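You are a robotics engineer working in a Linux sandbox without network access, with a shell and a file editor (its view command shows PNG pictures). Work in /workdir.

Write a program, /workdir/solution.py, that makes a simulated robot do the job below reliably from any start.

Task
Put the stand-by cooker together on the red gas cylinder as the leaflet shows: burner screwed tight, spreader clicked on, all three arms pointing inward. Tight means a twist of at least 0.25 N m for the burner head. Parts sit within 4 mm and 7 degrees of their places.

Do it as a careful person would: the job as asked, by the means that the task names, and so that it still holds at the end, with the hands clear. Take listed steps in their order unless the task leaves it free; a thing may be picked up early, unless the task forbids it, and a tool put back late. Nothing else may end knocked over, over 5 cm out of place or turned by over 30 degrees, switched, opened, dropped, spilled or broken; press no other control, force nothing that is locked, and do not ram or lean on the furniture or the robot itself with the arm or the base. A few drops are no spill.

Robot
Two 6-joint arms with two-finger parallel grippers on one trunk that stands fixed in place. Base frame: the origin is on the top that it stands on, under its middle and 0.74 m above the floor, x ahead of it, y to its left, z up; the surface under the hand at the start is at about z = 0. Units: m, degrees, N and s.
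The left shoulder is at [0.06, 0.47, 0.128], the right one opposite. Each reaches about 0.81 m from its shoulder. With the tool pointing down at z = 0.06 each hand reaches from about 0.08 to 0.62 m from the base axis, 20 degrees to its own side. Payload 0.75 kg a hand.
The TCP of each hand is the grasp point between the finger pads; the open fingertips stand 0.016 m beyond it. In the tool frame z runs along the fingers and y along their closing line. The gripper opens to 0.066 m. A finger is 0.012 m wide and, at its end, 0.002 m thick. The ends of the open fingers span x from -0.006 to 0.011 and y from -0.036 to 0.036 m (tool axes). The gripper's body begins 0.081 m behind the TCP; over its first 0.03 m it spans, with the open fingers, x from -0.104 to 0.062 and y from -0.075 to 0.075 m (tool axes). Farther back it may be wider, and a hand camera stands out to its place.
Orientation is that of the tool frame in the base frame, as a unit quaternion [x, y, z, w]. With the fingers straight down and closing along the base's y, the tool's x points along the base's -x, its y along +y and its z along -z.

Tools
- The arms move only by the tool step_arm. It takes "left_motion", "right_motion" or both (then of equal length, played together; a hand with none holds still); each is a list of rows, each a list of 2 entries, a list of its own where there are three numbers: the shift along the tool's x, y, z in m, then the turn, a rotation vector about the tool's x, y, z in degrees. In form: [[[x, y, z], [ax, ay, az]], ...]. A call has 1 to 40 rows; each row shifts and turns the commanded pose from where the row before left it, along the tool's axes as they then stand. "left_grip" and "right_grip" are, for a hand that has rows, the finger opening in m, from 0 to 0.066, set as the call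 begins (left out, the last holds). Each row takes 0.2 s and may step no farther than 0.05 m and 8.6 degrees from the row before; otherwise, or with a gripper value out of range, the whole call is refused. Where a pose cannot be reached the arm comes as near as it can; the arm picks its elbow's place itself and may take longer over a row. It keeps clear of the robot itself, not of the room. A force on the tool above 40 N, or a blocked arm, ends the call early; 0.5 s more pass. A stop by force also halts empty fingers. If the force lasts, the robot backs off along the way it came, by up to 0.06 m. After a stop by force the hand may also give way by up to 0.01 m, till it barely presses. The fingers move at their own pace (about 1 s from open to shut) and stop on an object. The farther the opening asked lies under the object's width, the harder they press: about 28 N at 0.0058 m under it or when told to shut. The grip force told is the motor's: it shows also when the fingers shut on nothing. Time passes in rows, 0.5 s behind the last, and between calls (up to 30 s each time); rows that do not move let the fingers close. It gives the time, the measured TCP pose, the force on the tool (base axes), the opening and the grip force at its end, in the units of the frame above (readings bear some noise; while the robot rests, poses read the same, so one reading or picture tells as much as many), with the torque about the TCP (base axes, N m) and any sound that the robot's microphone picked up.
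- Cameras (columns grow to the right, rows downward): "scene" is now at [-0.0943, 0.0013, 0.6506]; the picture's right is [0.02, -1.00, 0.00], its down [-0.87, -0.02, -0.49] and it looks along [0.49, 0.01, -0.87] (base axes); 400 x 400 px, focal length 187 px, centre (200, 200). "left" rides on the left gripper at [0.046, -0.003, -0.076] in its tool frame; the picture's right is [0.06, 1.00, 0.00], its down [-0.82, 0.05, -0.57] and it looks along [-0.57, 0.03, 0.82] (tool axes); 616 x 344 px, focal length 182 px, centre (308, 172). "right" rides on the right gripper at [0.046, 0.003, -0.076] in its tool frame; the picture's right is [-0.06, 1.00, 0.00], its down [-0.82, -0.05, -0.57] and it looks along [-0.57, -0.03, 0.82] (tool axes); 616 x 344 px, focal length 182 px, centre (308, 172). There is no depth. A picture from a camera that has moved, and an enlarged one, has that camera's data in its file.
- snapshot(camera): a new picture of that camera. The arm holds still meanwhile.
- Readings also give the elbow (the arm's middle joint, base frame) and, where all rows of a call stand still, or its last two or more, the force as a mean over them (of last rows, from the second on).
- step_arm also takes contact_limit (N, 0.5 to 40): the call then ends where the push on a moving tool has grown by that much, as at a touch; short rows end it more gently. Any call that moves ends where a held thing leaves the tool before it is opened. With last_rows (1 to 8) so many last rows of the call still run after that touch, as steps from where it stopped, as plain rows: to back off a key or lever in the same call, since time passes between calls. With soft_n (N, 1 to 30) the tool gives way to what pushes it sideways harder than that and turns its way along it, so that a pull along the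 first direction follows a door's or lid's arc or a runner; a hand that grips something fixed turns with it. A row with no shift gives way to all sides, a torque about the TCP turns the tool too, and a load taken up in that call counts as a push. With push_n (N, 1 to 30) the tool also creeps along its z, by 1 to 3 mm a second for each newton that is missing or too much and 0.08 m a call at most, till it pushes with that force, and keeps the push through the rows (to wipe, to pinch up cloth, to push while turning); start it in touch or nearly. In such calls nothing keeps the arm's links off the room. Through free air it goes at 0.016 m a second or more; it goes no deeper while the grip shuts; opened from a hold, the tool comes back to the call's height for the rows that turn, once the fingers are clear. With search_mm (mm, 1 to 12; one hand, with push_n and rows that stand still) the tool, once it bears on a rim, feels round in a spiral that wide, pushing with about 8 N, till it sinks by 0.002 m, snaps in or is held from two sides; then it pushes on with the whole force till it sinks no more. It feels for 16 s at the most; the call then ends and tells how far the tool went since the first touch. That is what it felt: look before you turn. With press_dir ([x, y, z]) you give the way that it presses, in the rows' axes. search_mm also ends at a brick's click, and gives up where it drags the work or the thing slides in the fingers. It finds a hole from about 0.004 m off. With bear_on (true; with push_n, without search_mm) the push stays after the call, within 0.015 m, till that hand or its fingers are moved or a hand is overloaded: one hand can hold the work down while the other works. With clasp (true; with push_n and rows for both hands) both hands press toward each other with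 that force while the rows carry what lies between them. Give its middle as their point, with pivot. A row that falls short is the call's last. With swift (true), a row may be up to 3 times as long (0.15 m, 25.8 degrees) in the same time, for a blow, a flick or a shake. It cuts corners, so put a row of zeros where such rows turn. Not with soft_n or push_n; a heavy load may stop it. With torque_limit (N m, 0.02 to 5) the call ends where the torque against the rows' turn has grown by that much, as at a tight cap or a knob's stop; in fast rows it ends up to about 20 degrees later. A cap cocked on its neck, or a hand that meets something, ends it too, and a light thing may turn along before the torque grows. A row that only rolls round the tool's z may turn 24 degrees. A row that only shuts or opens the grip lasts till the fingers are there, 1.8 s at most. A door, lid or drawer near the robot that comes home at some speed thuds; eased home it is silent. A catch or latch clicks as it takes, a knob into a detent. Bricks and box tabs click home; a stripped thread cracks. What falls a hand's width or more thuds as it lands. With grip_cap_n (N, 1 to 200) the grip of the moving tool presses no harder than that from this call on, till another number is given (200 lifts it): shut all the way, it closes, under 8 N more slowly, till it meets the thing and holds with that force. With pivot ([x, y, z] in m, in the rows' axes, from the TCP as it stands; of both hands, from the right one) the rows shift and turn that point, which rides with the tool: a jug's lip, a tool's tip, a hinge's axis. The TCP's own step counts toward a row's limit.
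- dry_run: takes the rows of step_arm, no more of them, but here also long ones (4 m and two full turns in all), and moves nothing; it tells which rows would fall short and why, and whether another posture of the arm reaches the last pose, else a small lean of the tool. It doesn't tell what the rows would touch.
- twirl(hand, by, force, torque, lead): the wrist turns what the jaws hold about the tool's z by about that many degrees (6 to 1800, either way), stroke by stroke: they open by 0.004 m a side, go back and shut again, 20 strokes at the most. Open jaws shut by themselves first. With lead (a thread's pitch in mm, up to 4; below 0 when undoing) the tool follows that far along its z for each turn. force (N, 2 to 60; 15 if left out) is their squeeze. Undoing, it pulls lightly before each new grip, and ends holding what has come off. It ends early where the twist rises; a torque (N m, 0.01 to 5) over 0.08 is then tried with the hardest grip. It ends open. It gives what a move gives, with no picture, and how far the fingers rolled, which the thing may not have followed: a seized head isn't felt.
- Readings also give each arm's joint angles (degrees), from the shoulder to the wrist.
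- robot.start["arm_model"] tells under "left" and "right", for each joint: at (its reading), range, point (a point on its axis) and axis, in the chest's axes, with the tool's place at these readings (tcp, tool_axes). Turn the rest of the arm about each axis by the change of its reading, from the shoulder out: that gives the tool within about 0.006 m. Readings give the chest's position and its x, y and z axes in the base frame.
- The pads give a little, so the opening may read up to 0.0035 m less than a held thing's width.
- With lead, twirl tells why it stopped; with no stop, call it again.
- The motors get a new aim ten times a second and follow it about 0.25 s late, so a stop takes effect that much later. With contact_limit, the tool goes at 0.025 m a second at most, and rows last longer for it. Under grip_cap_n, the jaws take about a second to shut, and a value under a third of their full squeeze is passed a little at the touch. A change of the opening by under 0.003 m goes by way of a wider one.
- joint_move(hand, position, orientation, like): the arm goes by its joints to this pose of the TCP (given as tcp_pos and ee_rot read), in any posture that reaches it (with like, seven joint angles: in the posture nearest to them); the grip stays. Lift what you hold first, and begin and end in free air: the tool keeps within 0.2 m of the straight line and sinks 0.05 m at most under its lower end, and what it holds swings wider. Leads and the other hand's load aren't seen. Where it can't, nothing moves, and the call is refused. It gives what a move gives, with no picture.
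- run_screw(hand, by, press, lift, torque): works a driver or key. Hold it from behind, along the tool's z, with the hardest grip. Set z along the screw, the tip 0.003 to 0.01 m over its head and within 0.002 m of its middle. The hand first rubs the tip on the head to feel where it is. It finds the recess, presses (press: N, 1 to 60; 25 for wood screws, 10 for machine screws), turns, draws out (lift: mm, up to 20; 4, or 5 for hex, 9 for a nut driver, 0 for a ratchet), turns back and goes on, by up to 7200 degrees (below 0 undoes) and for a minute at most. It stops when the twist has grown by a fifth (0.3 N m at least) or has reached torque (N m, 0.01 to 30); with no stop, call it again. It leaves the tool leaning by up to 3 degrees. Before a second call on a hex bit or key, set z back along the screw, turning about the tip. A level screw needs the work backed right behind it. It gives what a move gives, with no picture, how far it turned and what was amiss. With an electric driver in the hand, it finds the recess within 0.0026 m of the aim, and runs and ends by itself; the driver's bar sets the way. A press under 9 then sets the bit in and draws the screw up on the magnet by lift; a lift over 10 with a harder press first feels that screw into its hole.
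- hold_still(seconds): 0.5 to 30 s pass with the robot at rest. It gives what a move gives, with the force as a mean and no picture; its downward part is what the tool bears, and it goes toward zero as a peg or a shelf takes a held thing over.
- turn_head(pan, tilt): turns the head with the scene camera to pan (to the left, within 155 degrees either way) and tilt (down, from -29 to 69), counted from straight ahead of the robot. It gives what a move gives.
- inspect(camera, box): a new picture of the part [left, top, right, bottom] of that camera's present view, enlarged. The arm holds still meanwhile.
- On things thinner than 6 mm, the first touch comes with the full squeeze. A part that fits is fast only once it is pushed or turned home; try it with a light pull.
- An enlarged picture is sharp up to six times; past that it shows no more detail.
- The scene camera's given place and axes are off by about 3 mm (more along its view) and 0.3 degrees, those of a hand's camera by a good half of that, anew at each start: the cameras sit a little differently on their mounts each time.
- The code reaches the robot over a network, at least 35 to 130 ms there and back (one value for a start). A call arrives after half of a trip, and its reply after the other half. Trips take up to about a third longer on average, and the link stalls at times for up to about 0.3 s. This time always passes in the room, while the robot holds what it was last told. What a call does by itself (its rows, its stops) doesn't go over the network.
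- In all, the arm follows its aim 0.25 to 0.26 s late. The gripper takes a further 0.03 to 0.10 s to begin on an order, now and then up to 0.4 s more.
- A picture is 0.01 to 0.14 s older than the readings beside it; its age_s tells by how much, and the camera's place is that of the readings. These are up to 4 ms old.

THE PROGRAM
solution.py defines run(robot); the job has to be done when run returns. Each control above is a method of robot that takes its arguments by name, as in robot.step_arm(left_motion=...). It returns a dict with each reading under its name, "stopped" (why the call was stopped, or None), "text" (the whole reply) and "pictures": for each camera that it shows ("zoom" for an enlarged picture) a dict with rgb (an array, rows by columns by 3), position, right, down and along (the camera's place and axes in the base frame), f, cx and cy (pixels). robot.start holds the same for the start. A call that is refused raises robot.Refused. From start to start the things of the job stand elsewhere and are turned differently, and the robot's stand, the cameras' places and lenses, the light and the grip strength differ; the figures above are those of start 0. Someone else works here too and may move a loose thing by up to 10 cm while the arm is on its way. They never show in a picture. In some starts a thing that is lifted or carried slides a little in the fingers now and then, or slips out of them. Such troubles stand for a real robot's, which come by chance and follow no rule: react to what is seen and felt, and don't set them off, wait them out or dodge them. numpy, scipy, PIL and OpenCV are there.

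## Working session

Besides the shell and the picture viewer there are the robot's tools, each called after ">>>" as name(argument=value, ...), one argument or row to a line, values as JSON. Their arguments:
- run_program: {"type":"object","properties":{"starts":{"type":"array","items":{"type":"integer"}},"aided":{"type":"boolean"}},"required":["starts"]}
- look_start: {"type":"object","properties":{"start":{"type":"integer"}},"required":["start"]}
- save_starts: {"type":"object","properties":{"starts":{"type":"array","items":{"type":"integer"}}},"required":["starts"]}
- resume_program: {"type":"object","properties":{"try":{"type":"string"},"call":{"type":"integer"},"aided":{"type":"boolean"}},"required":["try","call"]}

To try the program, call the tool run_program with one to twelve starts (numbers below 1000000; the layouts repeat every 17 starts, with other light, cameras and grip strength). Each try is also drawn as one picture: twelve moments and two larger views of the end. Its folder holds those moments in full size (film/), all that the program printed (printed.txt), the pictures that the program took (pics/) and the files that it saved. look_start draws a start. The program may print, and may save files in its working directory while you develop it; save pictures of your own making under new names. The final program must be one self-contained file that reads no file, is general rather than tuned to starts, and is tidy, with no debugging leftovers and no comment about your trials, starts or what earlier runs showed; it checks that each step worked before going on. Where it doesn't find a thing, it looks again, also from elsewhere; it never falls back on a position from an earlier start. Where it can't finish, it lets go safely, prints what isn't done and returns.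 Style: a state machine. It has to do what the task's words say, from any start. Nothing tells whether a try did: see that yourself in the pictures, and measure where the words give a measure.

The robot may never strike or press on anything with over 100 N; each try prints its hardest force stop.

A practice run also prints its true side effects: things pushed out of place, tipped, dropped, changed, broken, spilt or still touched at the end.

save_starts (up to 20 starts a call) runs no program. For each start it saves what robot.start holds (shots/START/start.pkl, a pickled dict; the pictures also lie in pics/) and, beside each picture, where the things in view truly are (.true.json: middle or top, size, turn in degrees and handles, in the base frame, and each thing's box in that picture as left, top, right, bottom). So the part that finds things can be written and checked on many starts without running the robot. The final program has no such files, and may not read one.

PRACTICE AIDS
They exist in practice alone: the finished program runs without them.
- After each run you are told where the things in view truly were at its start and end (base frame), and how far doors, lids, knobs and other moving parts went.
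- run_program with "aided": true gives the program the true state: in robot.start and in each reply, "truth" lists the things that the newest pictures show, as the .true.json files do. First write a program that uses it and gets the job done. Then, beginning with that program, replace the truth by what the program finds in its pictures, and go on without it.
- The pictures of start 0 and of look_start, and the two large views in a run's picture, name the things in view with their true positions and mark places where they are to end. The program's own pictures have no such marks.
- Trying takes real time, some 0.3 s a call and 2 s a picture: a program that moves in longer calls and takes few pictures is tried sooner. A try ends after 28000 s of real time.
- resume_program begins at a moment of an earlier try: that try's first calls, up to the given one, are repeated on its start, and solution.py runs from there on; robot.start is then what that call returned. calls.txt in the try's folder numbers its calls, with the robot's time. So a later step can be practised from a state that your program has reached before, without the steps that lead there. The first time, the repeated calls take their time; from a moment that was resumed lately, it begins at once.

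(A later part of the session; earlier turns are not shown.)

```bash
cd /workdir/dev; cat p40_fit.py p50_kin.py p60_hand.py
```

```text
# ---------------------------------------------------------------------------- fitting shapes to pictures

class Body:
    """Something with an uncertain pose T in the frame of its parent; doubt is in mm and degrees."""

    def __init__(self, shape, T, doubt=None, parent=None):
        self.shape, self.parent = shape, parent
        self.expect(T, doubt)

    def expect(self, T, doubt=None):
        self.T, self.prior = T.copy(), T.copy()
        self.doubt = None
        if doubt is not None:
            shifts, turns = (np.maximum(np.ones(3) * d, 1e-3) for d in doubt)
            self.doubt = np.r_[shifts * MM, turns * DEG]
        return self

    def place(self, T, parent=...):
        """Puts the body at a pose in the base frame, if told so with a new parent."""
        if parent is not ...:
            self.parent = parent
        self.expect(T if self.parent is None else inv(self.parent.world) @ T)

    @property
    def world(self):
        return self.T if self.parent is None else self.parent.world @ self.T

    @property
    def chain(self):
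        return [self] + ([] if self.parent is None else self.parent.chain)

    @property
    def surprise(self):
        """The pose's departure from the expected one, in standard deviations."""
        D = inv(self.prior) @ self.T
        return np.r_[D[:3, 3], rotvec(D)] / self.doubt


def camera_pose(picture):
    T = pose(picture['position'])
    T[:3, :3] = Rotation.from_matrix(np.stack([picture[k] for k in ('right', 'down', 'along')], 1)).as_matrix()
    return T


def sample(image, pixels):
    """The image's values at pixel positions of any shape."""
    flat = (pixels.reshape(-1, 2) - 0.5).astype(np.float32)
    padded = np.vstack([flat, np.zeros((-len(flat) % 256, 2), np.float32)]).reshape(-1, 256, 2)
    values = cv2.remap(image, padded, None, cv2.INTER_LINEAR, borderMode=cv2.BORDER_CONSTANT)
    return values.reshape(len(padded) * 256, -1)[:len(flat)].reshape(pixels.shape[:-1] + (-1,))


class View:
    """A picture, and the body that carried its camera."""

    def __init__(self, picture, carrier, mount):
        self.rgb, self.f = picture['rgb'], picture['f']
        self.centre = np.array([picture['cx'], picture['cy']])
        self.size = np.array(self.rgb.shape[1::-1])
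        self.carrier, self.mount = carrier, mount
        self._slopes = {}

    @property
    def camera(self):
        return self.carrier.world @ self.mount

    def reduced(self, scale):
        rgb = cv2.resize(self.rgb, None, fx=scale, fy=scale, interpolation=cv2.INTER_AREA)
        cx, cy = self.centre * scale
        return View(dict(rgb=rgb, f=self.f * scale, cx=cx, cy=cy), self.carrier, self.mount)

    def pixels(self, local):
        return self.centre + self.f * local[..., :2] / np.maximum(local[..., 2:], 1e-3)

    def project(self, points):
        return self.pixels(apply(inv(self.camera), points))

    def holds(self, pixels, border=3):
        return ((pixels > border) & (pixels < self.size - border)).all(-1)

    def on_plane(self, pixels, height):
        """Where the sight lines through pixels meet a level plane."""
        C = self.camera
        rays = np.concatenate([(pixels - self.centre) / self.f, np.ones_like(pixels[..., :1])], -1) @ C[:3, :3].T
        return C[:3, 3] + rays * (height - C[2, 3]) / np.minimum(rays[..., 2:], -1e-3)

    def contrast(self, pixels, normals, tones, blur=1.0):
        """How clear an edge with these normals is at these pixels: (0 to 1, steepness)."""
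        if blur not in self._slopes:
            smooth = cv2.GaussianBlur(self.rgb.astype(np.float32), (0, 0), blur)
            self._slopes[blur] = (cv2.Sobel(smooth, -1, 1, 0, scale=blur / 8), cv2.Sobel(smooth, -1, 0, 1, scale=blur / 8),
                                  cv2.GaussianBlur(smooth.mean(2), (0, 0), 2 * blur))
        gx, gy, light = (sample(image, pixels) for image in self._slopes[blur])
        nx, ny = normals[..., :1].astype(np.float32), normals[..., 1:].astype(np.float32)
        across = gx * nx + gy * ny
        steep = np.sqrt(dot(across, across))
        along = gx * ny - gy * nx
        clear = np.maximum(steep - 1.5 * np.sqrt(dot(along, along)) - 0.4, 0) / (light[..., 0] + 30)
        agrees = np.clip(1 - 2 * dot(across, tones.astype(np.float32)) / (steep + 1e-6), 0.3, 1)
        return agrees * clear / (clear + 0.03), steep

    def outline(self, body, others=(), border=-40):
        """The rows of a body's outline that this camera sees, with other bodies in the way."""
        to_camera = inv(self.camera)
        rows = body.shape.outline(apply(inv(body.world), self.camera[:3, 3]))
        local = apply(to_camera @ body.world, rows[:, :3])
        seen = (local[:, 2] > 0.01) & self.holds(self.pixels(local), border)
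        for other in {body, *others}:
            if other.shape is not None and seen.any():
                seen[seen] = ~hidden(local[seen], apply(to_camera @ other.world, other.shape.triangles))
        return rows[seen]

    def marks(self, T, rows):
        """Pixels, pixel normals and depths of outline rows when their body is at T."""
        T = inv(self.camera) @ T
        local = apply(T, rows[:, :3])
        return self.pixels(local), unit((rows[:, 3:6] @ T[:3, :3].T)[:, :2]), local[:, 2]

    def edges_near(self, pixels, normals, tones, reach):
        """Up to four edges across each mark: their offsets along its normal and their clearness."""
        stride = max(1.0, reach / 12)
        offsets = np.arange(-np.ceil(reach / stride) - 1, np.ceil(reach / stride) + 2) * stride
        clear, steep = self.contrast(pixels[:, None] + offsets[:, None] * normals[:, None], normals[:, None],
                                     tones[:, None], 1.0 if stride < 1.6 else 2.0)
        before, here, after = steep[:, :-2], steep[:, 1:-1], steep[:, 2:]
        clear = clear[:, 1:-1] * (here > before) * (here >= after) * self.holds(pixels)[:, None]
        peaks = offsets[1:-1] + stride * np.clip((after - before) / (2 * (2 * here - before - after) + 1e-6), -1, 1)
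        best = np.argsort(-clear * np.exp(-(peaks / reach) ** 2), axis=1)[:, :4]
        return np.take_along_axis(peaks, best, 1), np.take_along_axis(clear, best, 1)

    def match(self, body, others=(), slack=0.5 * MM):
        """The share of a body's visible outline that lies on edges; a little outline counts for less."""
        rows = self.outline(body, others)
        pixels, normals, depth = self.marks(body.world, rows)
        weights = rows[:, 9] * self.holds(pixels)
        if weights.sum() < 5:
            return 0.0
        width = np.hypot(0.9, slack * self.f / depth)[:, None]
        offsets, clear = self.edges_near(pixels, normals, rows[:, 6:9], max(3.0, 2 * width.max()))
        return (np.minimum(2 * clear, 1) * np.exp(-0.5 * (offsets / width) ** 2)).max(1) @ weights / max(weights.sum(), 50)

    def tint(self, hue):
        """How well each pixel has a hue."""
        red, green, blue = np.moveaxis(np.log(cv2.GaussianBlur(self.rgb, (0, 0), 1).astype(np.float32) + 8), 2, 0)
        return np.prod([np.clip(0.5 + np.minimum(value - low, high - value) / 0.12, 0, 1)
                        for value, (low, high) in zip((red - green, green - blue), hue)], axis=0)

    def likeness(self, body, others=()):
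        """The match of a body's outline, weighed by how its hue stands out from what is round it."""
        match = self.match(body, others)
        if not body.shape.hue or not match:
            return match
        middle, masks = body.shape.middle, np.zeros((3, *self.rgb.shape[:2]), np.uint8)
        for mask, scale in zip(masks, (0.9, 1.15, 1.5)):
            pixels = self.project(apply(body.world, middle + scale * (body.shape.corners - middle)))
            cv2.fillConvexPoly(mask, cv2.convexHull(np.clip(pixels, -5000, 5000).astype(np.int32)), 1)
        for other in others:
            local = apply(inv(self.camera) @ other.world, other.shape.triangles)
            nearer = (local[:, :, 2].min(1) > 0.005) & (local[:, :, 2].max(1) < apply(inv(self.camera) @ body.world, middle)[2])
            for triangle in self.pixels(local[nearer]).astype(np.int32):
                for mask in masks:
                    cv2.fillConvexPoly(mask, triangle, 0)
        tint = self.tint(body.shape.hue)
        inside, outside = ((tint * mask).sum() / (mask.sum() + 20) for mask in (masks[0], masks[2] > masks[1]))
        return match * (0.5 + 0.7 * min(inside, 0.7) / 0.7 - 0.4 * outside)


def fit(sightings, others=(), spreads=(4, 2, 1, 0.5), trust=1.0):
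    """Moves the uncertain bodies and camera carriers till outlines lie on edges.

    sightings are (view, body) pairs; spreads tell, round by round, how far off (mm) an edge may be."""
    free = list(dict.fromkeys(b for view, body in sightings for b in body.chain + view.carrier.chain if b.doubt is not None))
    others = [*others, *(body for _, body in sightings)]
    for spread in spreads:
        found = []
        for view, body in sightings:
            rows = view.outline(body, others)
            if len(rows) < 5:
                continue
            pixels, normals, depth = view.marks(body.world, rows)
            scale = MM * view.f / depth
            width = np.hypot(0.8, spread * scale)
            offsets, clear = view.edges_near(pixels, normals, rows[:, 6:9], max(3.0, 2.5 * np.median(width)))
            found.append((view, body, rows, normals, dot(pixels, normals)[:, None] + offsets, clear, width, np.hypot(1.0, 0.3 * scale)))
        for _ in range(4):
            doubts = np.concatenate([b.doubt for b in free])
            H, g = np.diag(doubts ** -2.0), -np.concatenate([b.surprise for b in free]) / doubts
            for view, body, rows, normals, targets, clear, width, noise in found:
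                C, points = view.camera, apply(body.world, rows[:, :3])
                local = apply(inv(C), points)
                misses = targets - dot(view.pixels(local), normals)[:, None]
                votes = clear * np.exp(-0.5 * (misses / width[:, None]) ** 2)
                votes /= votes.sum(1, keepdims=True) + 0.2
                slope = np.c_[normals, -dot(normals, local[:, :2]) / local[:, 2]] * view.f / local[:, 2:] @ C[:3, :3].T
                J = np.zeros((len(rows), len(g)))
                for k, b in enumerate(free):
                    sign = (b in body.chain) - (b in view.carrier.chain)
                    if sign:
                        W = b.world
                        J[:, 6 * k:6 * k + 6] = sign * np.c_[slope @ W[:3, :3], np.cross(points - W[:3, 3], slope) @ W[:3, :3]]
                weights = trust * rows[:, 9] / (noise * np.maximum(noise, width))
                H += J.T @ (J * (weights * votes.sum(1))[:, None])
                g += J.T @ (weights * dot(votes, misses))
            step = np.linalg.solve(H, g).reshape(-1, 6)
            for b, d in zip(free, step):
                b.T = b.T @ pose(d[:3], d[3:])


# ---------------------------------------------------------------------------- searching in pictures

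class Sieve:
    """A reduced picture's edges, sorted by their direction, for trying an outline at very many poses."""

    WAYS = 16

    def __init__(self, view, pixels_apart):
        self.view, self.maps = view.reduced(min(1.0, 2.0 / pixels_apart)), {}

    def _map(self, tone):
        if tone not in self.maps:
            pixels = np.moveaxis(np.indices(self.view.size), 0, -1) + 0.5
            ways = np.arange(self.WAYS) * 2 * np.pi / self.WAYS
            clear = np.array([self.view.contrast(pixels, np.array([np.cos(a), np.sin(a)]), np.array(tone))[0] for a in ways])
            clutter = cv2.GaussianBlur(clear.mean(0), (0, 0), 4)
            self.maps[tone] = np.pad(clear - clutter, ((0, 0), (1, 1), (1, 1)))
        return self.maps[tone]

    def scores(self, T, rows, shifts, marks=80):
        """How well outline rows lie on edges when their body, at T, is shifted by each of some shifts."""
        rows = rows[np.linspace(0, len(rows) - 1, min(marks, len(rows))).astype(int)]
        to_camera = inv(self.view.camera)
        normals = self.view.marks(T, rows)[1]
        ways = np.round(np.arctan2(normals[:, 1], normals[:, 0]) / (2 * np.pi) * self.WAYS).astype(int) % self.WAYS
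        points, shifts = apply(to_camera @ T, rows[:, :3]), shifts @ to_camera[:3, :3].T
        scale = self.view.f / np.maximum(points[:, 2:] + shifts[:, 2], 0.01)
        u, v = (np.clip((points[:, k, None] + shifts[:, k]) * scale + self.view.centre[k] + 1, 0, self.view.size[k] + 1).astype(int)
                for k in (0, 1))
        return sum(row[9] * self._map(tuple(row[6:9]))[ways[i], u[i], v[i]] for i, row in enumerate(rows)) / rows[:, 9].sum()


def leaders(scores, places, apart, count):
    """Indices of the best scores whose places lie apart."""
    chosen, scores = [], np.array(scores)
    while len(chosen) < count and scores.max() > 0:
        chosen.append(scores.argmax())
        scores[np.linalg.norm(places - places[chosen[-1]], axis=1) < apart] = 0
    return chosen


def grid(*ranges):
    """All combinations of values within +-reach at a step, for (reach, step) pairs."""
    values = [np.arange(-round(reach / step), round(reach / step) + 1) * step for reach, step in ranges]
    return np.stack(np.meshgrid(*values), -1).reshape(-1, len(ranges))


def sweep(view, shape, poses, shifts, step, doubt, others=(), count=6):
    """Tries a shape at some poses, each shifted by each of the shifts (a step apart).

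    Gives the best few as (likeness, fitted body), the best first."""
    local = apply(inv(view.camera) @ pose(apply(poses[0], shape.middle)), shifts)
    seen = (local[:, 2] > 0.02) & view.holds(view.pixels(local), -10)
    if not seen.any():
        return []
    shifts, local, depth = shifts[seen], local[seen], np.median(local[seen, 2])
    sieve = Sieve(view, step * view.f / depth)
    scores = np.zeros((len(poses), len(shifts)))
    cells = np.unique(np.round((shifts - shifts.mean(0)) / (0.4 * depth)), axis=0, return_inverse=True)[1].ravel()
    for cell in range(cells.max() + 1):
        middle = shifts[cells == cell].mean(0)
        for k, T in enumerate(poses):
            rows = view.outline(Body(shape, pose(middle) @ T), () if cells.any() else others, -400 if cells.any() else -40)
            if len(rows) > 10:
                scores[k, cells == cell] = sieve.scores(pose(middle) @ T, rows, shifts[cells == cell] - middle)
    if shape.hue:
        tint = cv2.GaussianBlur(sieve.view.tint(shape.hue), (0, 0), 0.01 * sieve.view.f / depth)
        scores *= 0.4 + sample(tint, sieve.view.pixels(local))[:, 0]
    k, i = np.unravel_index(np.argsort(-scores, axis=None)[:4000], scores.shape)
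    marks = np.array([apply(T, shape.middle + np.diag(shape.corners.max(0) - shape.middle)) for T in poses])[k] + shifts[i, None]
    results = []
    for j in leaders(scores[k, i], marks.reshape(len(k), -1), 5 * step, count):
        body = Body(shape, pose(shifts[i[j]]) @ poses[k[j]], doubt)
        fit([(view, body)], others, (0.7 * step / MM, 0.4 * step / MM, 0.2 * step / MM))
< truncated lines 283-295 >
..., 0.8 * DEG * view.f)
    scores = [sieve.scores(T @ body.world, rows, np.zeros((1, 3)))[0] for T in turned]
    start, doubt, body.doubt, results = hand.T, body.doubt, None, []
    for i in leaders(scores, swings * [1, 1, 0.5], 1.6, 4):
        hand.T = inv(turned[i]) @ start
        fit([(view, body)], others, (5, 3, 2, 1.5, 1, 0.5))
        results.append((view.match(body, others), hand.T))
    body.doubt = doubt
    score, hand.T = max(results, key=lambda result: result[0], default=(0.0, start))
    return score
# ---------------------------------------------------------------------------- arm kinematics

def turns(axis, degrees):
    """Rotation matrices about one axis for an array of angles."""
    c, s = np.cos(np.asarray(degrees) * DEG), np.sin(np.asarray(degrees) * DEG)
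    k = 'xyz'.index(axis)
    i, j = (k + 1) % 3, (k + 2) % 3
    R = np.zeros(c.shape + (3, 3))
    R[..., k, k], R[..., i, i], R[..., j, j], R[..., j, i], R[..., i, j] = 1, c, c, s, -s
    return R


def downward(yaw=0.0, lean=0.0):
    """Fingers down, the camera's back toward the heading yaw; a lean swings the fingertips that way."""
    return turn('z', yaw) @ turn('y', 180 - lean)


class Linkage:
    """One arm's six joints (degrees): waist, shoulder, elbow, forearm roll, wrist pitch, wrist roll."""

    def __init__(self, model, chest):
        points = np.array(model['point'])
        self.limits = np.array(model['range'])[[0, 1, 3, 4, 5, 6]]
        self.shoulder = points[1] + chest
        self.side = np.sign(model['axis'][0][2])
        upper = points[3] - points[1]
        self.upper, self.fore = np.linalg.norm(upper), np.linalg.norm(points[5] - points[3])
        self.tool = np.linalg.norm(model['tcp'] - points[5])
        self.crook = angle(upper, UP) * np.sign(model['at'][1] + 11) - model['at'][1]

    def links(self, q):
        """Elbow, wrist and tool pose for joint angles (or for rows of them)."""
        q = np.moveaxis(np.asarray(q, float), -1, 0)
        waist = turns('z', self.side * q[0])
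        elbow = self.shoulder + (waist @ turns('y', q[1] + self.crook))[..., 2] * self.upper
        forearm = waist @ turns('y', q[1] + q[2] - 90)
        wrist = elbow + forearm[..., 0] * self.fore
        T = np.zeros(q[0].shape + (4, 4))
        T[..., :3, :3] = forearm @ turns('x', self.side * q[3]) @ turns('y', q[4]) @ turns('x', self.side * q[5]) @ turns('y', 90)
        T[..., :3, 3], T[..., 3, 3] = wrist + T[..., :3, 2] * self.tool, 1
        return elbow, wrist, T

    def forward(self, q):
        return self.links(q)[2]

    def inverse(self, T):
        """Joint angles (elbow up, wrist bent down) for tool poses; out of reach, the elbow gets under its limit."""
        d = T[..., :3, 3] - T[..., :3, 2] * self.tool - self.shoulder
        out, far = np.hypot(d[..., 0], d[..., 1]), np.linalg.norm(d, axis=-1)
        cos = (far ** 2 - self.upper ** 2 - self.fore ** 2) / (2 * self.upper * self.fore)
        bend = np.arccos(np.clip(cos, -1, 1))
        waist = np.arctan2(d[..., 1], d[..., 0]) / DEG
        shoulder = (np.arctan2(out, d[..., 2]) - np.arctan2(self.fore * np.sin(bend), self.upper + self.fore * np.cos(bend))) / DEG - self.crook
        elbow = bend / DEG + self.crook
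        W = np.swapaxes(turns('z', waist) @ turns('y', shoulder + elbow - 90), -1, -2) @ T[..., :3, :3] @ turns('y', -90)
        return np.stack([self.side * waist, shoulder, elbow - 1000 * np.maximum(cos - 1, 0),
                         self.side * np.arctan2(W[..., 1, 0], -W[..., 2, 0]) / DEG, np.arccos(np.clip(W[..., 0, 0], -1, 1)) / DEG,
                         self.side * np.arctan2(W[..., 0, 1], W[..., 0, 2]) / DEG], -1)


# ---------------------------------------------------------------------------- the hands

class Setback(Exception):
    """A step did not go as it should."""


def zoom_box(pixels, size, margin=6):
    """The part of a picture, of the picture's proportions, that takes in these pixels."""
    low, high = np.clip(pixels.min(0) - margin, 0, size), np.clip(pixels.max(0) + margin, 0, size)
    span = size * np.clip(((high - low) / size).max(), 1 / 6, 1)
    corner = np.clip((low + high - span) / 2, 0, size - span)
    return [int(round(v)) for v in (*corner, *(corner + span))]


class HeadCamera:
    """The camera on the pole."""

    def __init__(self, robot):
        self.robot, self.body, self.whole = robot, Body(Shape(), np.eye(4)), None

    def face(self, pan, tilt):
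        self.robot.turn_head(pan=pan, tilt=tilt)
        picture = self.robot.snapshot(camera='scene')['pictures']['scene']
        self.whole = View(picture, self.body, camera_pose(picture))

    def view(self, points):
        box = zoom_box(self.whole.project(points), self.whole.size)
        picture = self.robot.inspect(camera='scene', box=box)['pictures']['zoom']
        return View(picture, self.body, camera_pose(picture))


class Hand:
    """One arm with its gripper and camera.  Poses are true ones; joint angles are as they are read."""

    TRIM_DOUBT = np.array([1.5, 1.0, 1.0, 2.5, 2.0, 3.5, 1.0, 1.0, 2.0, 8.0, 8.0, 1.5])
    PARK = np.array([5.0, -37, 102, 0, 114, 5])
    STUCK = 0.06  # a joint isn't asked to move by fewer degrees
    LAGS = np.array([[-0.1, -1.7, -0.75, -0.25, -0.3, -0.2], [0.2, -0.4, 0.3, 0.25, 0.3, 0.2]])  # aim less reading, going down and up
    LAG_DOUBT = np.array([0.3, 1.0, 0.7, 0.5, 0.5, 0.4])

    def __init__(self, robot, name):
        self.robot, self.name, self.reply = robot, name, robot.start
        self.linkage = Linkage(robot.start['arm_model'][name], robot.start['chest position'])
        self.trim = np.zeros(12)  # joint offsets (degrees), shifts of tool and base (mm)
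        self.lags = self.LAGS.copy()
        self.aim, self.adrift, self.parked = self.reading, True, False
        self.picture = robot.start['pictures'][name]
        self.mount = self.read_mount = inv(self.reading) @ camera_pose(self.picture)
        self.body = Body(None, self.pose)

    def value(self, key):
        return self.reply[f'{self.name}_{key}']

    @property
    def reading(self):
        return pose(self.value('tcp_pos'), Rotation.from_quat(self.value('ee_rot')).as_rotvec())

    @property
    def joints(self):
        return self.linkage.inverse(self.reading)

    @property
    def pose(self):
        return self.pose_at(self.joints)

    @property
    def twist(self):
        """The torque with which the wrist turns what it holds."""
        return -np.dot(self.value('moment'), self.pose[:3, 2])

    def pose_at(self, q, trim=None):
        trim = self.trim if trim is None else trim
        return pose(trim[9:] * MM) @ self.linkage.forward(q + trim[:6]) @ pose(trim[6:9] * MM)

    def joints_for(self, T):
        return self.linkage.inverse(pose(-self.trim[9:] * MM) @ T @ pose(-self.trim[6:9] * MM)) - self.trim[:6]

    def balls_at(self, q, balls):
        """Where the forearm and some balls that ride on the tool are, for rows of joint angles."""
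        elbow, wrist, T = self.linkage.links(q + self.trim[:6])
        riders = (balls[:, :3] + self.trim[6:9] * MM) @ np.swapaxes(T[..., :3, :3], -1, -2) + T[..., None, :3, 3]
        forearm = wrist[..., None, :] + np.linspace(0.12, 1, 7)[:, None] * (elbow - wrist)[..., None, :]
        centres = np.concatenate([riders, forearm], -2) + self.trim[9:] * MM
        radii = np.broadcast_to(np.r_[balls[:, 3], np.full(7, 0.036)][:, None], centres.shape[:-1] + (1,))
        return np.concatenate([centres, radii], -1)

    # ---- seeing

    def view(self, points=None):
        """A new picture, enlarged round the points if some are given."""
        if points is None:
            picture = self.robot.snapshot(camera=self.name)['pictures'][self.name]
        else:
            whole = View(self.picture, self.body, self.mount)
            box = zoom_box(whole.project(points), whole.size)
            picture = self.robot.inspect(camera=self.name, box=box)['pictures']['zoom']
        self.body.shape = make_fingers(self.value('width'))
        return View(picture, self.body, self.mount)

    def calibrate(self, looks, body):
        """Learns how the hand truly stands from (view, joint angles) pairs that show a body and the open fingers.

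        Gives the worst miss (mm) that remains."""
        fingers = Body(self.body.shape, np.eye(4), (2, 0.1))
        for view, _ in looks:
            view.carrier, view.mount = Body(None, np.eye(4)), self.read_mount
        fit([(view, fingers) for view, _ in looks], spreads=(3, 2, 1.5, 1, 0.5, 0.3))
        self.mount = inv(fingers.T) @ self.read_mount
        fixes, centre = [], apply(body.T, body.shape.middle)

        def misses(trim):
            errors = [self.pose_at(q, trim) @ inv(T) for q, T in fixes]
            return np.array([np.r_[(apply(E, centre) - centre) / MM, rotvec(E) / DEG / 0.3] for E in errors])

        for view, q in looks:
            view.carrier, view.mount = Body(fingers.shape, self.pose_at(q), (10, 4)), self.mount
            if orient(view, body, [view.carrier]) > 0.45:
                fixes.append((q, view.carrier.T))
                self.trim = least_squares(lambda t: np.r_[t / self.TRIM_DOUBT, misses(t).ravel()], self.trim).x
        self.body.T = self.pose
        return np.abs(misses(self.trim)).max() if len(fixes) > 2 else np.inf

    # ---- moving

    def call(self, control, **arguments):
        self.reply = getattr(self.robot, control)(**arguments)
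        self.body.T = self.pose
        return self.reply['stopped']

    def play(self, aims, grip=None, **options):
        """Commands these poses, a row each; tells why the arm stopped early, if it did."""
        rows = []
        for T in aims:
            count = int(max(np.array(gap(self.aim, T)) / (0.048, 8.4))) + 1
            for k in range(count):
                D = inv(self.aim) @ between(self.aim, T, 1 / (count - k))
                rows.append([D[:3, 3].tolist(), (rotvec(D) / DEG).tolist()])
                self.aim = self.aim @ pose(D[:3, 3], rotvec(D))
        if grip is not None:
            options[f'{self.name}_grip'] = grip
        for first in range(0, len(rows), 40):
            stopped = self.call('step_arm', **{f'{self.name}_motion': rows[first:first + 40]}, **options)
            if stopped or 'push_n' in options:
                self.aim, self.adrift = self.reading, True
                return stopped
        return None

    def rest(self, rows=3, **options):
        return self.play([self.aim] * rows, **options)

    def grip(self, width):
        self.rest(1, grip=width)
        return self.value('width')

    def resync(self):
        """Sets the commanded pose outright, as it isn't known exactly after a touch."""
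        self.call('joint_move', hand=self.name, position=self.aim[:3, 3].tolist(), like=list(self.value('joint angles')),
                  orientation=Rotation.from_matrix(self.aim[:3, :3]).as_quat().tolist())
        self.adrift = False

    def load(self, q):
        """By how much each joint's lag is to be scaled: the shoulder's grows with the reach."""
        reach = np.linalg.norm((self.linkage.links(q)[1] - self.linkage.shoulder)[:2])
        return np.array([1, max(reach / 0.4, 0.3), 1, 1, 1, 1])

    def glide(self, route, stride, pause=1, learn=False, **options):
        """Moves evenly along joint waypoints, leading each joint by the lag that its friction causes."""
        before = self.joints
        route = np.array([before, *route])
        fine = np.vstack([before, *(np.linspace(a, b, 21)[1:] for a, b in zip(route, route[1:]))])
        tools = self.linkage.forward(fine)
        turned = Rotation.from_matrix(np.swapaxes(tools[:-1, :3, :3], 1, 2) @ tools[1:, :3, :3]).magnitude() / DEG
        shifted = np.linalg.norm(np.diff(tools[:, :3, 3], axis=0), axis=1)
        effort = np.r_[0, np.cumsum(np.maximum(shifted / stride, turned / 7.0) + 1e-9)]
        count = int(np.ceil(effort[-1])) + 1
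        paces = np.cumsum(np.r_[0.5, np.ones(count - 2), 0.5]) * effort[-1] / (count - 1)
        aims, stuck, way = [], before, np.zeros(6)
        for q in np.array([np.interp(paces, effort, column) for column in fine.T]).T:
            moves = np.abs(q - stuck) > self.STUCK
            way, stuck = np.where(moves, np.sign(q - stuck), way), np.where(moves, q, stuck)
            aims.append(self.linkage.forward(q + self.load(q) * (self.lags.mean(0) + way * (self.lags[1] - self.lags[0]) / 2)))
        self.parked = False
        stopped = self.play(aims + aims[-1:] * pause, **options)
        if learn and not stopped:
            after, goal = self.joints, route[-1]
            for j in np.nonzero(way)[0]:
                side, moved = int(way[j] > 0), abs(after[j] - before[j]) > 0.05
                change = goal[j] - after[j] if moved else way[j] * np.clip(abs(goal[j] - after[j]), 0.12, 0.4)
                self.lags[side, j] += 0.5 * change
            self.lags = np.clip(self.lags, self.LAGS - self.LAG_DOUBT, self.LAGS + self.LAG_DOUBT)
        return stopped

    def follow(self, route, stride=0.035, pause=3, **options):
        stopped = self.glide(route, stride, pause, learn=True, **options)
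        if stopped:
            raise Setback(f'the {self.name} hand was stopped: {stopped}')

    def straight(self, T):
        """Joint waypoints that take the tool straight to a pose."""
        return self.joints_for(np.array([between(self.pose, T, share) for share in np.linspace(0, 1, 5)[1:]]))

    def line(self, T, stride=0.008, **options):
        self.follow(self.straight(T), stride, **options)

    def slopes(self, point):
        """How far a degree of each joint moves a point of the tool."""
        q = self.joints
        return (self.pose_at(q + 0.1 * np.eye(6)) - self.pose_at(q))[:, :3] @ np.r_[point, 1] / 0.1

    def centre(self, point, target, within, tries=6):
        """Brings a point of the tool over a target, mostly by the joints that stick the least."""
        for _ in range(tries):
            miss = target - apply(self.pose, point)
            level = abs(miss[2]) < 1.5 * MM
            if level and np.linalg.norm(miss[:2]) < within:
                return
            ease, axes = ([1, 0, 0.1, 0.8, 1.5, 0], 2) if level else ([1, 0.5, 0.1, 0.8, 1.5, 0], 3)
            change = ease * (np.linalg.pinv(self.slopes(point).T[:axes] * ease, 0.02) @ miss[:axes])
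            self.follow([self.joints + change], 0.004, pause=2)

    def dip(self, point, depth):
        """Lowers a point of the tool by the shoulder alone, so that no other joint breaks loose."""
        first = self.linkage.inverse(self.aim)
        last = first.copy()
        last[1] = self.joints[1] - depth / self.slopes(point)[1, 2] + self.lags[1, 1] * self.load(first)[1]
        stopped = self.play(self.linkage.forward(np.vstack([np.linspace(first, last, 6)[1:], last, last])))
        if stopped:
            raise Setback(f'the {self.name} hand was stopped: {stopped}')
```

```bash
cd /workdir/dev; sed -n 280,304p p40_fit.py; cat p70_plan.py p80_scene.py
```

```text
    for j in leaders(scores[k, i], marks.reshape(len(k), -1), 5 * step, count):
        body = Body(shape, pose(shifts[i[j]]) @ poses[k[j]], doubt)
        fit([(view, body)], others, (0.7 * step / MM, 0.4 * step / MM, 0.2 * step / MM))
        results.append((view.likeness(body, others), body))
    return sorted(results, key=lambda result: -result[0])


def orient(view, body, others=(), reach=8.0):
    """Finds how a hand's camera is truly turned, to within reach degrees, from a body that it sees."""
    hand, C, rows = view.carrier, view.camera, view.outline(body, others)
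    if len(rows) < 20:
        return 0.0
    sight = C @ aligning(UP, apply(inv(C) @ body.world, rows[:, :3].mean(0)))
    swings = grid((reach, 0.8), (reach, 0.8), (0.6 * reach, 1.6))
    turned = [sight @ pose(rotvec=swing * DEG) @ inv(sight) for swing in swings]
    sieve = Sieve(view, 0.8 * DEG * view.f)
    scores = [sieve.scores(T @ body.world, rows, np.zeros((1, 3)))[0] for T in turned]
    start, doubt, body.doubt, results = hand.T, body.doubt, None, []
    for i in leaders(scores, swings * [1, 1, 0.5], 1.6, 4):
        hand.T = inv(turned[i]) @ start
        fit([(view, body)], others, (5, 3, 2, 1.5, 1, 0.5))
        results.append((view.match(body, others), hand.T))
    body.doubt = doubt
    score, hand.T = max(results, key=lambda result: result[0], default=(0.0, start))
    return score
# ---------------------------------------------------------------------------- finding a way

class Room:
    """What a hand has to keep clear of: bodies, and a floor that stands for all low things.

    Bare points (the fingers, what they hold) may be given a lower floor than balls."""

    FAR, FLOOR = 0.05, 0.045

    def __init__(self, bodies, floor=FLOOR):
        self.floor = floor
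        self.blocks = [(body.world @ T, *sizes) for body in bodies for T, *sizes in body.shape.blocks]

    def clearance(self, balls):
        """The least distance to anything, for each set of balls."""
        flat = balls.reshape(-1, 4)
        least = np.minimum(flat[:, 2] - np.where(flat[:, 3] > 0, self.FLOOR, self.floor), self.FAR + flat[:, 3])
        x, y = np.ascontiguousarray(flat[:, :2].T)
        for T, half, r, wall in self.blocks:
            reach = np.abs(T[:2, :3]) @ (half + [r, r, 0]) + self.FAR + 0.036
            near = np.nonzero((np.abs(x - T[0, 3]) < reach[0]) & (np.abs(y - T[1, 3]) < reach[1]))[0]
            a, b, c = (np.abs(apply(inv(T), flat[near, :3])) - half).T
            side = np.hypot(np.maximum(a, 0), np.maximum(b, 0)) + np.minimum(np.maximum(a, b), 0) - r
            side = np.maximum(side, -side - wall)
            distance = np.hypot(np.maximum(side, 0), np.maximum(c, 0)) + np.minimum(np.maximum(side, c), 0)
            least[near] = np.minimum(least[near], distance)
        return (least - flat[:, 3]).reshape(balls.shape[:-1]).min(-1)


def strain(q):
    """How ill a posture suits fine work: 0 for a good one, infinite past the joints' limits."""
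    shoulder, elbow, roll, pitch, spin = (q[..., j] for j in range(1, 6))
    excess = [(65 - elbow) / 18, (pitch - 112) / 8, (35 - pitch) / 10, (np.abs(roll) - 65) / 25, (np.abs(spin) - 150) / 15]
    allowed = ((elbow > 20) & (elbow < 150) & (shoulder > -75) & (shoulder < 85) & (pitch > 12) & (pitch < 123)
               & (np.abs(roll) < 125) & (np.abs(spin) < 171))
    return np.where(allowed, (np.maximum(excess, 0) ** 2).sum(0), np.inf)


def crowding(clearance, wanted=0.016):
    """The cost of working so near to other things."""
    return np.where(clearance > 2.5 * MM, (np.maximum(wanted - clearance, 0) / 0.006) ** 2, np.inf)


def find_route(start, goal, clearance, margin=0.02):
    """Joint waypoints from start to goal that keep a margin, or as much of it as the ends allow."""
    weights = np.array([8, 8, 6, 3, 3, 1.5]) * MM  # about how far a degree moves the hand

    def length(a, b):
        return np.linalg.norm((a - b) * weights, axis=-1)

    ends = clearance(np.array([start, goal]))

    def free(a, b):
        q = np.linspace(a, b, int(length(a, b) / 0.015) + 2)
        needed = np.minimum(np.minimum(ends[0] + 0.15 * length(q, start), ends[1] + 0.15 * length(q, goal)) - 3 * MM, margin)
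        return (clearance(q) >= needed).all()

    if free(start, goal):
        return [goal]
    dice = np.random.default_rng(0)
    for spread in (0.5, 1.0, 1.5, 2.0):
        shares = np.clip(dice.uniform(-0.3, 1.3, (160, 1)), 0, 1)
        vias = start + shares * (goal - start) + spread * (dice.normal(size=(160, 6)) * [8, 10, 12, 8, 12, 10] - [0, 14, 0, 0, 0, 0])
        vias = vias[np.isfinite(strain(vias))]
        vias = vias[clearance(vias) > margin]
        firsts = [v for v in vias[np.argsort(length(vias, start))[:40]] if free(start, v)]
        lasts = [v for v in vias[np.argsort(length(vias, goal))[:40]] if free(v, goal)]
        pairs = sorted(itertools.product(firsts, lasts), key=lambda p: length(start, p[0]) + length(*p) + length(p[1], goal))
        for a, b in pairs[:60]:
            if free(a, b):
                return [a, b, goal]
    raise Setback('no free way was found')


def looking(point, distance, yaw, lean):
    """A tool pose whose camera has a point at this distance, in the clear beyond the fingertips."""
    return pose(point) @ downward(yaw, lean) @ shift(0.24 * distance - 0.046, 0, 0.076 - distance)




# ---------------------------------------------------------------------------- the things of the job

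def spun(T, step, span=360):
    return [turn('z', a) @ T for a in range(0, span, step)]


def around(reach, step, rise=0.0):
    """Shifts across the table, and up and down by a rise."""
    return grid((reach, step), (reach, step), (rise, rise or 1))


class Thing(Body):
    """Something to be found.  rests are the poses in which it may stand or lie at the origin,
    sway is how far (degrees) it may be turned from them, and sure is the likeness that proves it."""

    name, make, rests, sway, sure, step = '', None, [np.eye(4)], (0.3, 0.3, 3), 0.5, 0.005

    def __init__(self, T=np.eye(4), parent=None):
        super().__init__(type(self).make(), T, parent=parent)
        self.known = False

    @property
    def located(self):
        """Whether it is known where this is, or what it sits on; a thing in a hand doesn't count."""
        return getattr(self.chain[-1], 'known', False)

    @property
    def resting(self):
        """The pose to be expected, without the lean and height that a hand's errors lend it."""
        top = apply(self.T, [0, 0, 0.14])
        return shift(*top[:2]) @ turn('z', heading(self.T[:3, 0]))


class Leaflet(Thing):
    name, make, sway, sure, step = 'leaflet', make_leaflet, (0.2, 1, 2), 0.5, 0.01
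    rests = [turn('z', a) for a in range(-15, 16, 3)]


class Cylinder(Thing):
    name, make, sure = 'cylinder', make_cylinder, 0.52

    @property
    def rests(self):
        return spun(turn('z', heading(self.T[:3, 0]) - 60), 5, 120)


class Holder(Thing):
    name, make, rests, sure = 'arm holder', make_holder, spun(np.eye(4), 8), 0.58


class Part(Thing):
    """Something to be mounted.  grasps are (cost, tool pose) pairs; widths is the range of the grip's reading.

    entry, release and seat are the heights of its foot over the cylinder's bottom where it meets
    what takes it, where it is let go and where it ends."""

    spins, stand_off, lift, step = spun(np.eye(4), 10), 0.05, 0.06, 0.004
    aside, play = 0.0, (0.3, 0.5)
    grasps, opening, widths, parting, entry, release, seat = [], 0.066, (0, 0), 0.066, 0, 0, 0
    rests_at = 0

    @property
    def resting(self):
        return self.world


class Shield(Part):
    name, make, sway, sure = 'wind shield', make_shield, (1, 1, 0), 0.48
    grasps = [((lean / 20) ** 2, shift(-0.055, 0, 0.028) @ downward(90, lean) @ shift(z=-0.008)) for lean in range(-30, 31, 10)]
    opening, widths, parting = 0.026, (0.0008, 0.006), 0.018
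    aside, play = 0.09, ((1, 1, 0.3), 0.5)
    entry, release, seat = 0.178, 0.160, 0.158


class Head(Part):
    name, make, sway, sure = 'burner head', make_head, (5, 5, 0), 0.47
    rests = [shift(z=0.002)] + spun(shift(z=0.026) @ turn('y', 73) @ shift(z=-0.039), 12)
    widths, pitch, play = (0.046, 0.054), 0.0015, ((0.3, 0.3, 1.5), 0.5)
    entry, release, seat, rests_at = 0.178, 0.167, 0.160, 0.167

    @staticmethod
    def grasp(lean):
        return shift(z=0.047) @ downward(0, lean) @ shift(z=-0.005)

    @property
    def grasps(self):
        return [(((lean - 20) / 30) ** 2, self.grasp(lean)) for lean in range(-60, 61, 10)]


class Spreader(Part):
    name, make, rests, sway, sure, step = 'flame spreader', make_spreader, [shift(z=0.004)], (8, 8, 0), 0.55, 0.003
    grasps = [((lean / 20) ** 2, shift(z=0.009) @ downward(0, lean) @ shift(z=-0.0095)) for lean in range(-30, 31, 10)]
    opening, widths, parting = 0.062, (0.037, 0.046), 0.056
    entry, release, seat = 0.2235, 0.2165, 0.2165


class Arm(Part):
    name, make, sway, sure = 'pot support arm', make_arm, (1.5, 1.5, 3), 0.6
    rests = [T for side in (-90, 90) for T in spun(shift(z=0.004) @ turn('x', side) @ shift(z=-0.07), 8)]
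    spins, stand_off, play = [np.eye(4)], 0.078, (0.4, 1)
    grasps = [((height - 0.06) / 0.012 + cost + (lean / 45) ** 2, shift(z=height) @ downward(yaw, lean))
              for height in (0.06, 0.066, 0.072)
              for cost, yaw, leans in ((0, 0, (0, 10, 20, 30, 40)), (1, -90, (35, 42, 50, 57)), (1, 90, (35, 42, 50, 57)))
              for lean in leans]
    opening, widths, parting = 0.028, (0.005, 0.0115), 0.018
    entry, release, seat = 0.158, 0.135, 0.128


SOCKETS = [turn('z', 120 * k) @ shift(0.075) @ turn('z', 180) for k in range(3)]


class Lost(Setback):
    """A thing is not where it was."""

    def __init__(self, thing):
        super().__init__(f'the {thing.name} is not where it was')
        self.thing = thing


class Scene:
    """Where the things are, and the looks that tell."""

    TILES = [np.array(list(itertools.product((0.03, 0.62), ys, (0, 0.05)))) for ys in ((0.04, 0.5), (-0.33, 0.14))]

    def __init__(self):
        self.stand = Body(make_stand(), np.eye(4))
        self.leaflet, self.cylinder, self.holder = Leaflet(), Cylinder(), Holder()
        self.shield, self.head, self.spreader = Shield(), Head(), Spreader()
        self.arms = [Arm(parent=self.holder).expect(shift(0, y, 0.015) @ turn('y', 1), Arm.play) for y in (-0.055, 0, 0.055)]
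        self.things = [self.leaflet, self.cylinder, self.holder, self.shield, self.head, self.spreader, *self.arms]
        self.mounted = []

    def arm_in(self, socket):
        return next((arm for arm in self.arms if arm in self.mounted and gap(arm.T, socket)[1] < 30), None)

    def family(self, thing):
        """A thing and what sits on it."""
        return [other for other in self.things if thing in other.chain]

    def others(self, thing=None):
        """The known things that are neither this one, nor on it, nor in a hand."""
        return [other for other in self.things if thing not in other.chain and other.located]

    def room(self, without=None, floor=Room.FLOOR):
        return Room([self.stand, *self.others(without)], floor)

    def whole(self, thing):
        """The shape of a thing together with what sits on it."""
        shape = Shape(thing.shape.hue)
        for member in self.family(thing):
            shape.add(member.shape, inv(thing.world) @ member.world)
        return shape

    def spot(self, thing, camera, views):
        """Seeks a thing where it last was, then all over the table in some views; tells whether it is found."""
        shape, others, doubt = self.whole(thing), [camera.body, *self.others(thing)], ((4, 4, 0), thing.sway)
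        places = grid((0.34, thing.step), (0.45, thing.step), (0, 1)) + [0.35, 0.08, 0]
        probes = np.c_[places + 0.015 * UP, np.zeros(len(places))][:, None]
        places = places[self.room(thing, floor=-1).clearance(probes) > 0.012]

        def guesses():
            if thing.known:
                yield thing.world
            for view in views:
                results = sweep(view, shape, thing.rests, places, thing.step, doubt, others)
                middles = np.array([apply(guess.T, shape.middle) for _, guess in results])
                for k in leaders([likeness - 0.55 * thing.sure for likeness, _ in results] or [0], middles, 0.02, 2):
                    yield results[k][1].T

        for T in guesses():
            view, step = camera.view(margin(apply(T, shape.corners), 0.015)), thing.step / 2
            rests = [pose((apply(T, shape.middle) - apply(R, shape.middle)) * [1, 1, 0]) @ R for R in thing.rests]
            likeness, guess = best(sweep(view, shape, rests, around(0.02, step), step, doubt, others))
            if likeness > thing.sure:
                thing.place(guess.T, None)
                thing.known = True
                return True
        return False

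    def sight(self, hand, thing, reach=0.018):
        """Finds a thing again with a hand's camera, near where it was; gives the view."""
        shape, others = self.whole(thing), [hand.body, *self.in_hand(hand), *self.others(thing)]
        view = hand.view(margin(apply(thing.world, shape.corners), reach))
        likeness, guess = best(sweep(view, shape, [thing.resting], around(reach, 0.002, 0.004), 0.002, (3, thing.sway), others, 3))
        if likeness < 0.8 * thing.sure:
            raise Lost(thing)
        thing.place(guess.T)
        return view

    @property
    def held(self):
        return [thing for thing in self.things if thing.parent not in (None, *self.things)]

    def in_hand(self, hand):
        return [thing for thing in self.held if thing.parent is hand.body]

    def refine(self, views, doubts, spreads=(1.2, 0.8, 0.5, 0.3)):
        """Fits things, with what sits on them, to views from one place; gives the best match in each one's family."""
        members = list(dict.fromkeys(member for thing in doubts for member in self.family(thing)))
        others = [views[0].carrier, *members, *self.others()]
        for thing, doubt in doubts.items():
            thing.expect(thing.T, doubt)
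        fit([(view, member) for view in views for member in members], others, spreads, trust=0.15)
        for thing in doubts:
            thing.expect(thing.T)
        return [max(view.match(member, others) for view in views for member in self.family(thing)) for thing in doubts]

    def seek(self, view, part, frame, poses, shifts, doubt):
        """Finds a part that may have shifted; a frame on it is tried at some poses and shifts.  Gives its match."""
        shape, others = Shape(part.shape.hue).add(part.shape, inv(frame)), [view.carrier, *self.others(part)]
        stayed = Body(shape, part.world @ frame, doubt)
        fit([(view, stayed)], others, (1, 0.7, 0.5, 0.3), trust=0.15)
        moved = [body for _, body in sweep(view, shape, poses, shifts @ stayed.T[:3, :3].T, 0.001, doubt, others, 3)]
        found = max([stayed, *moved], key=lambda body: view.match(body, others) + 0.08 * (body is stayed))
        part.place(found.T @ inv(frame))
        return view.match(found, others)

    def gauge(self, view, part, grasp):
        """Finds how a part sits in the fingers, where it may have slid or swung."""
        poses = [part.world @ grasp @ turn('y', a) for a in range(-24, 25, 2)]
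        return self.seek(view, part, grasp, poses, grid((0.01, 0.001), (0, 1), (0.01, 0.001)), ((1.5, 0.4, 1.5), (0.7, 2, 0.7)))

    def fathom(self, view, part, place):
        """Finds how deep a part sits in its place on the cylinder."""
        depth = (part.entry - part.seat) / 2
        shifts = grid((0.002, 0.001), (0.002, 0.001), (depth + 0.002, 0.001))
        return self.seek(view, part, np.eye(4), [self.cylinder.world @ place @ shift(z=part.seat + depth)], shifts, (1, 1))


def margin(points, width):
    """Points that take in some others with a margin."""
    return np.vstack([points[::5] + width * way for way in (*np.eye(3), *-np.eye(3))])


def best(results):
    return results[0] if results else (0.0, None)
```

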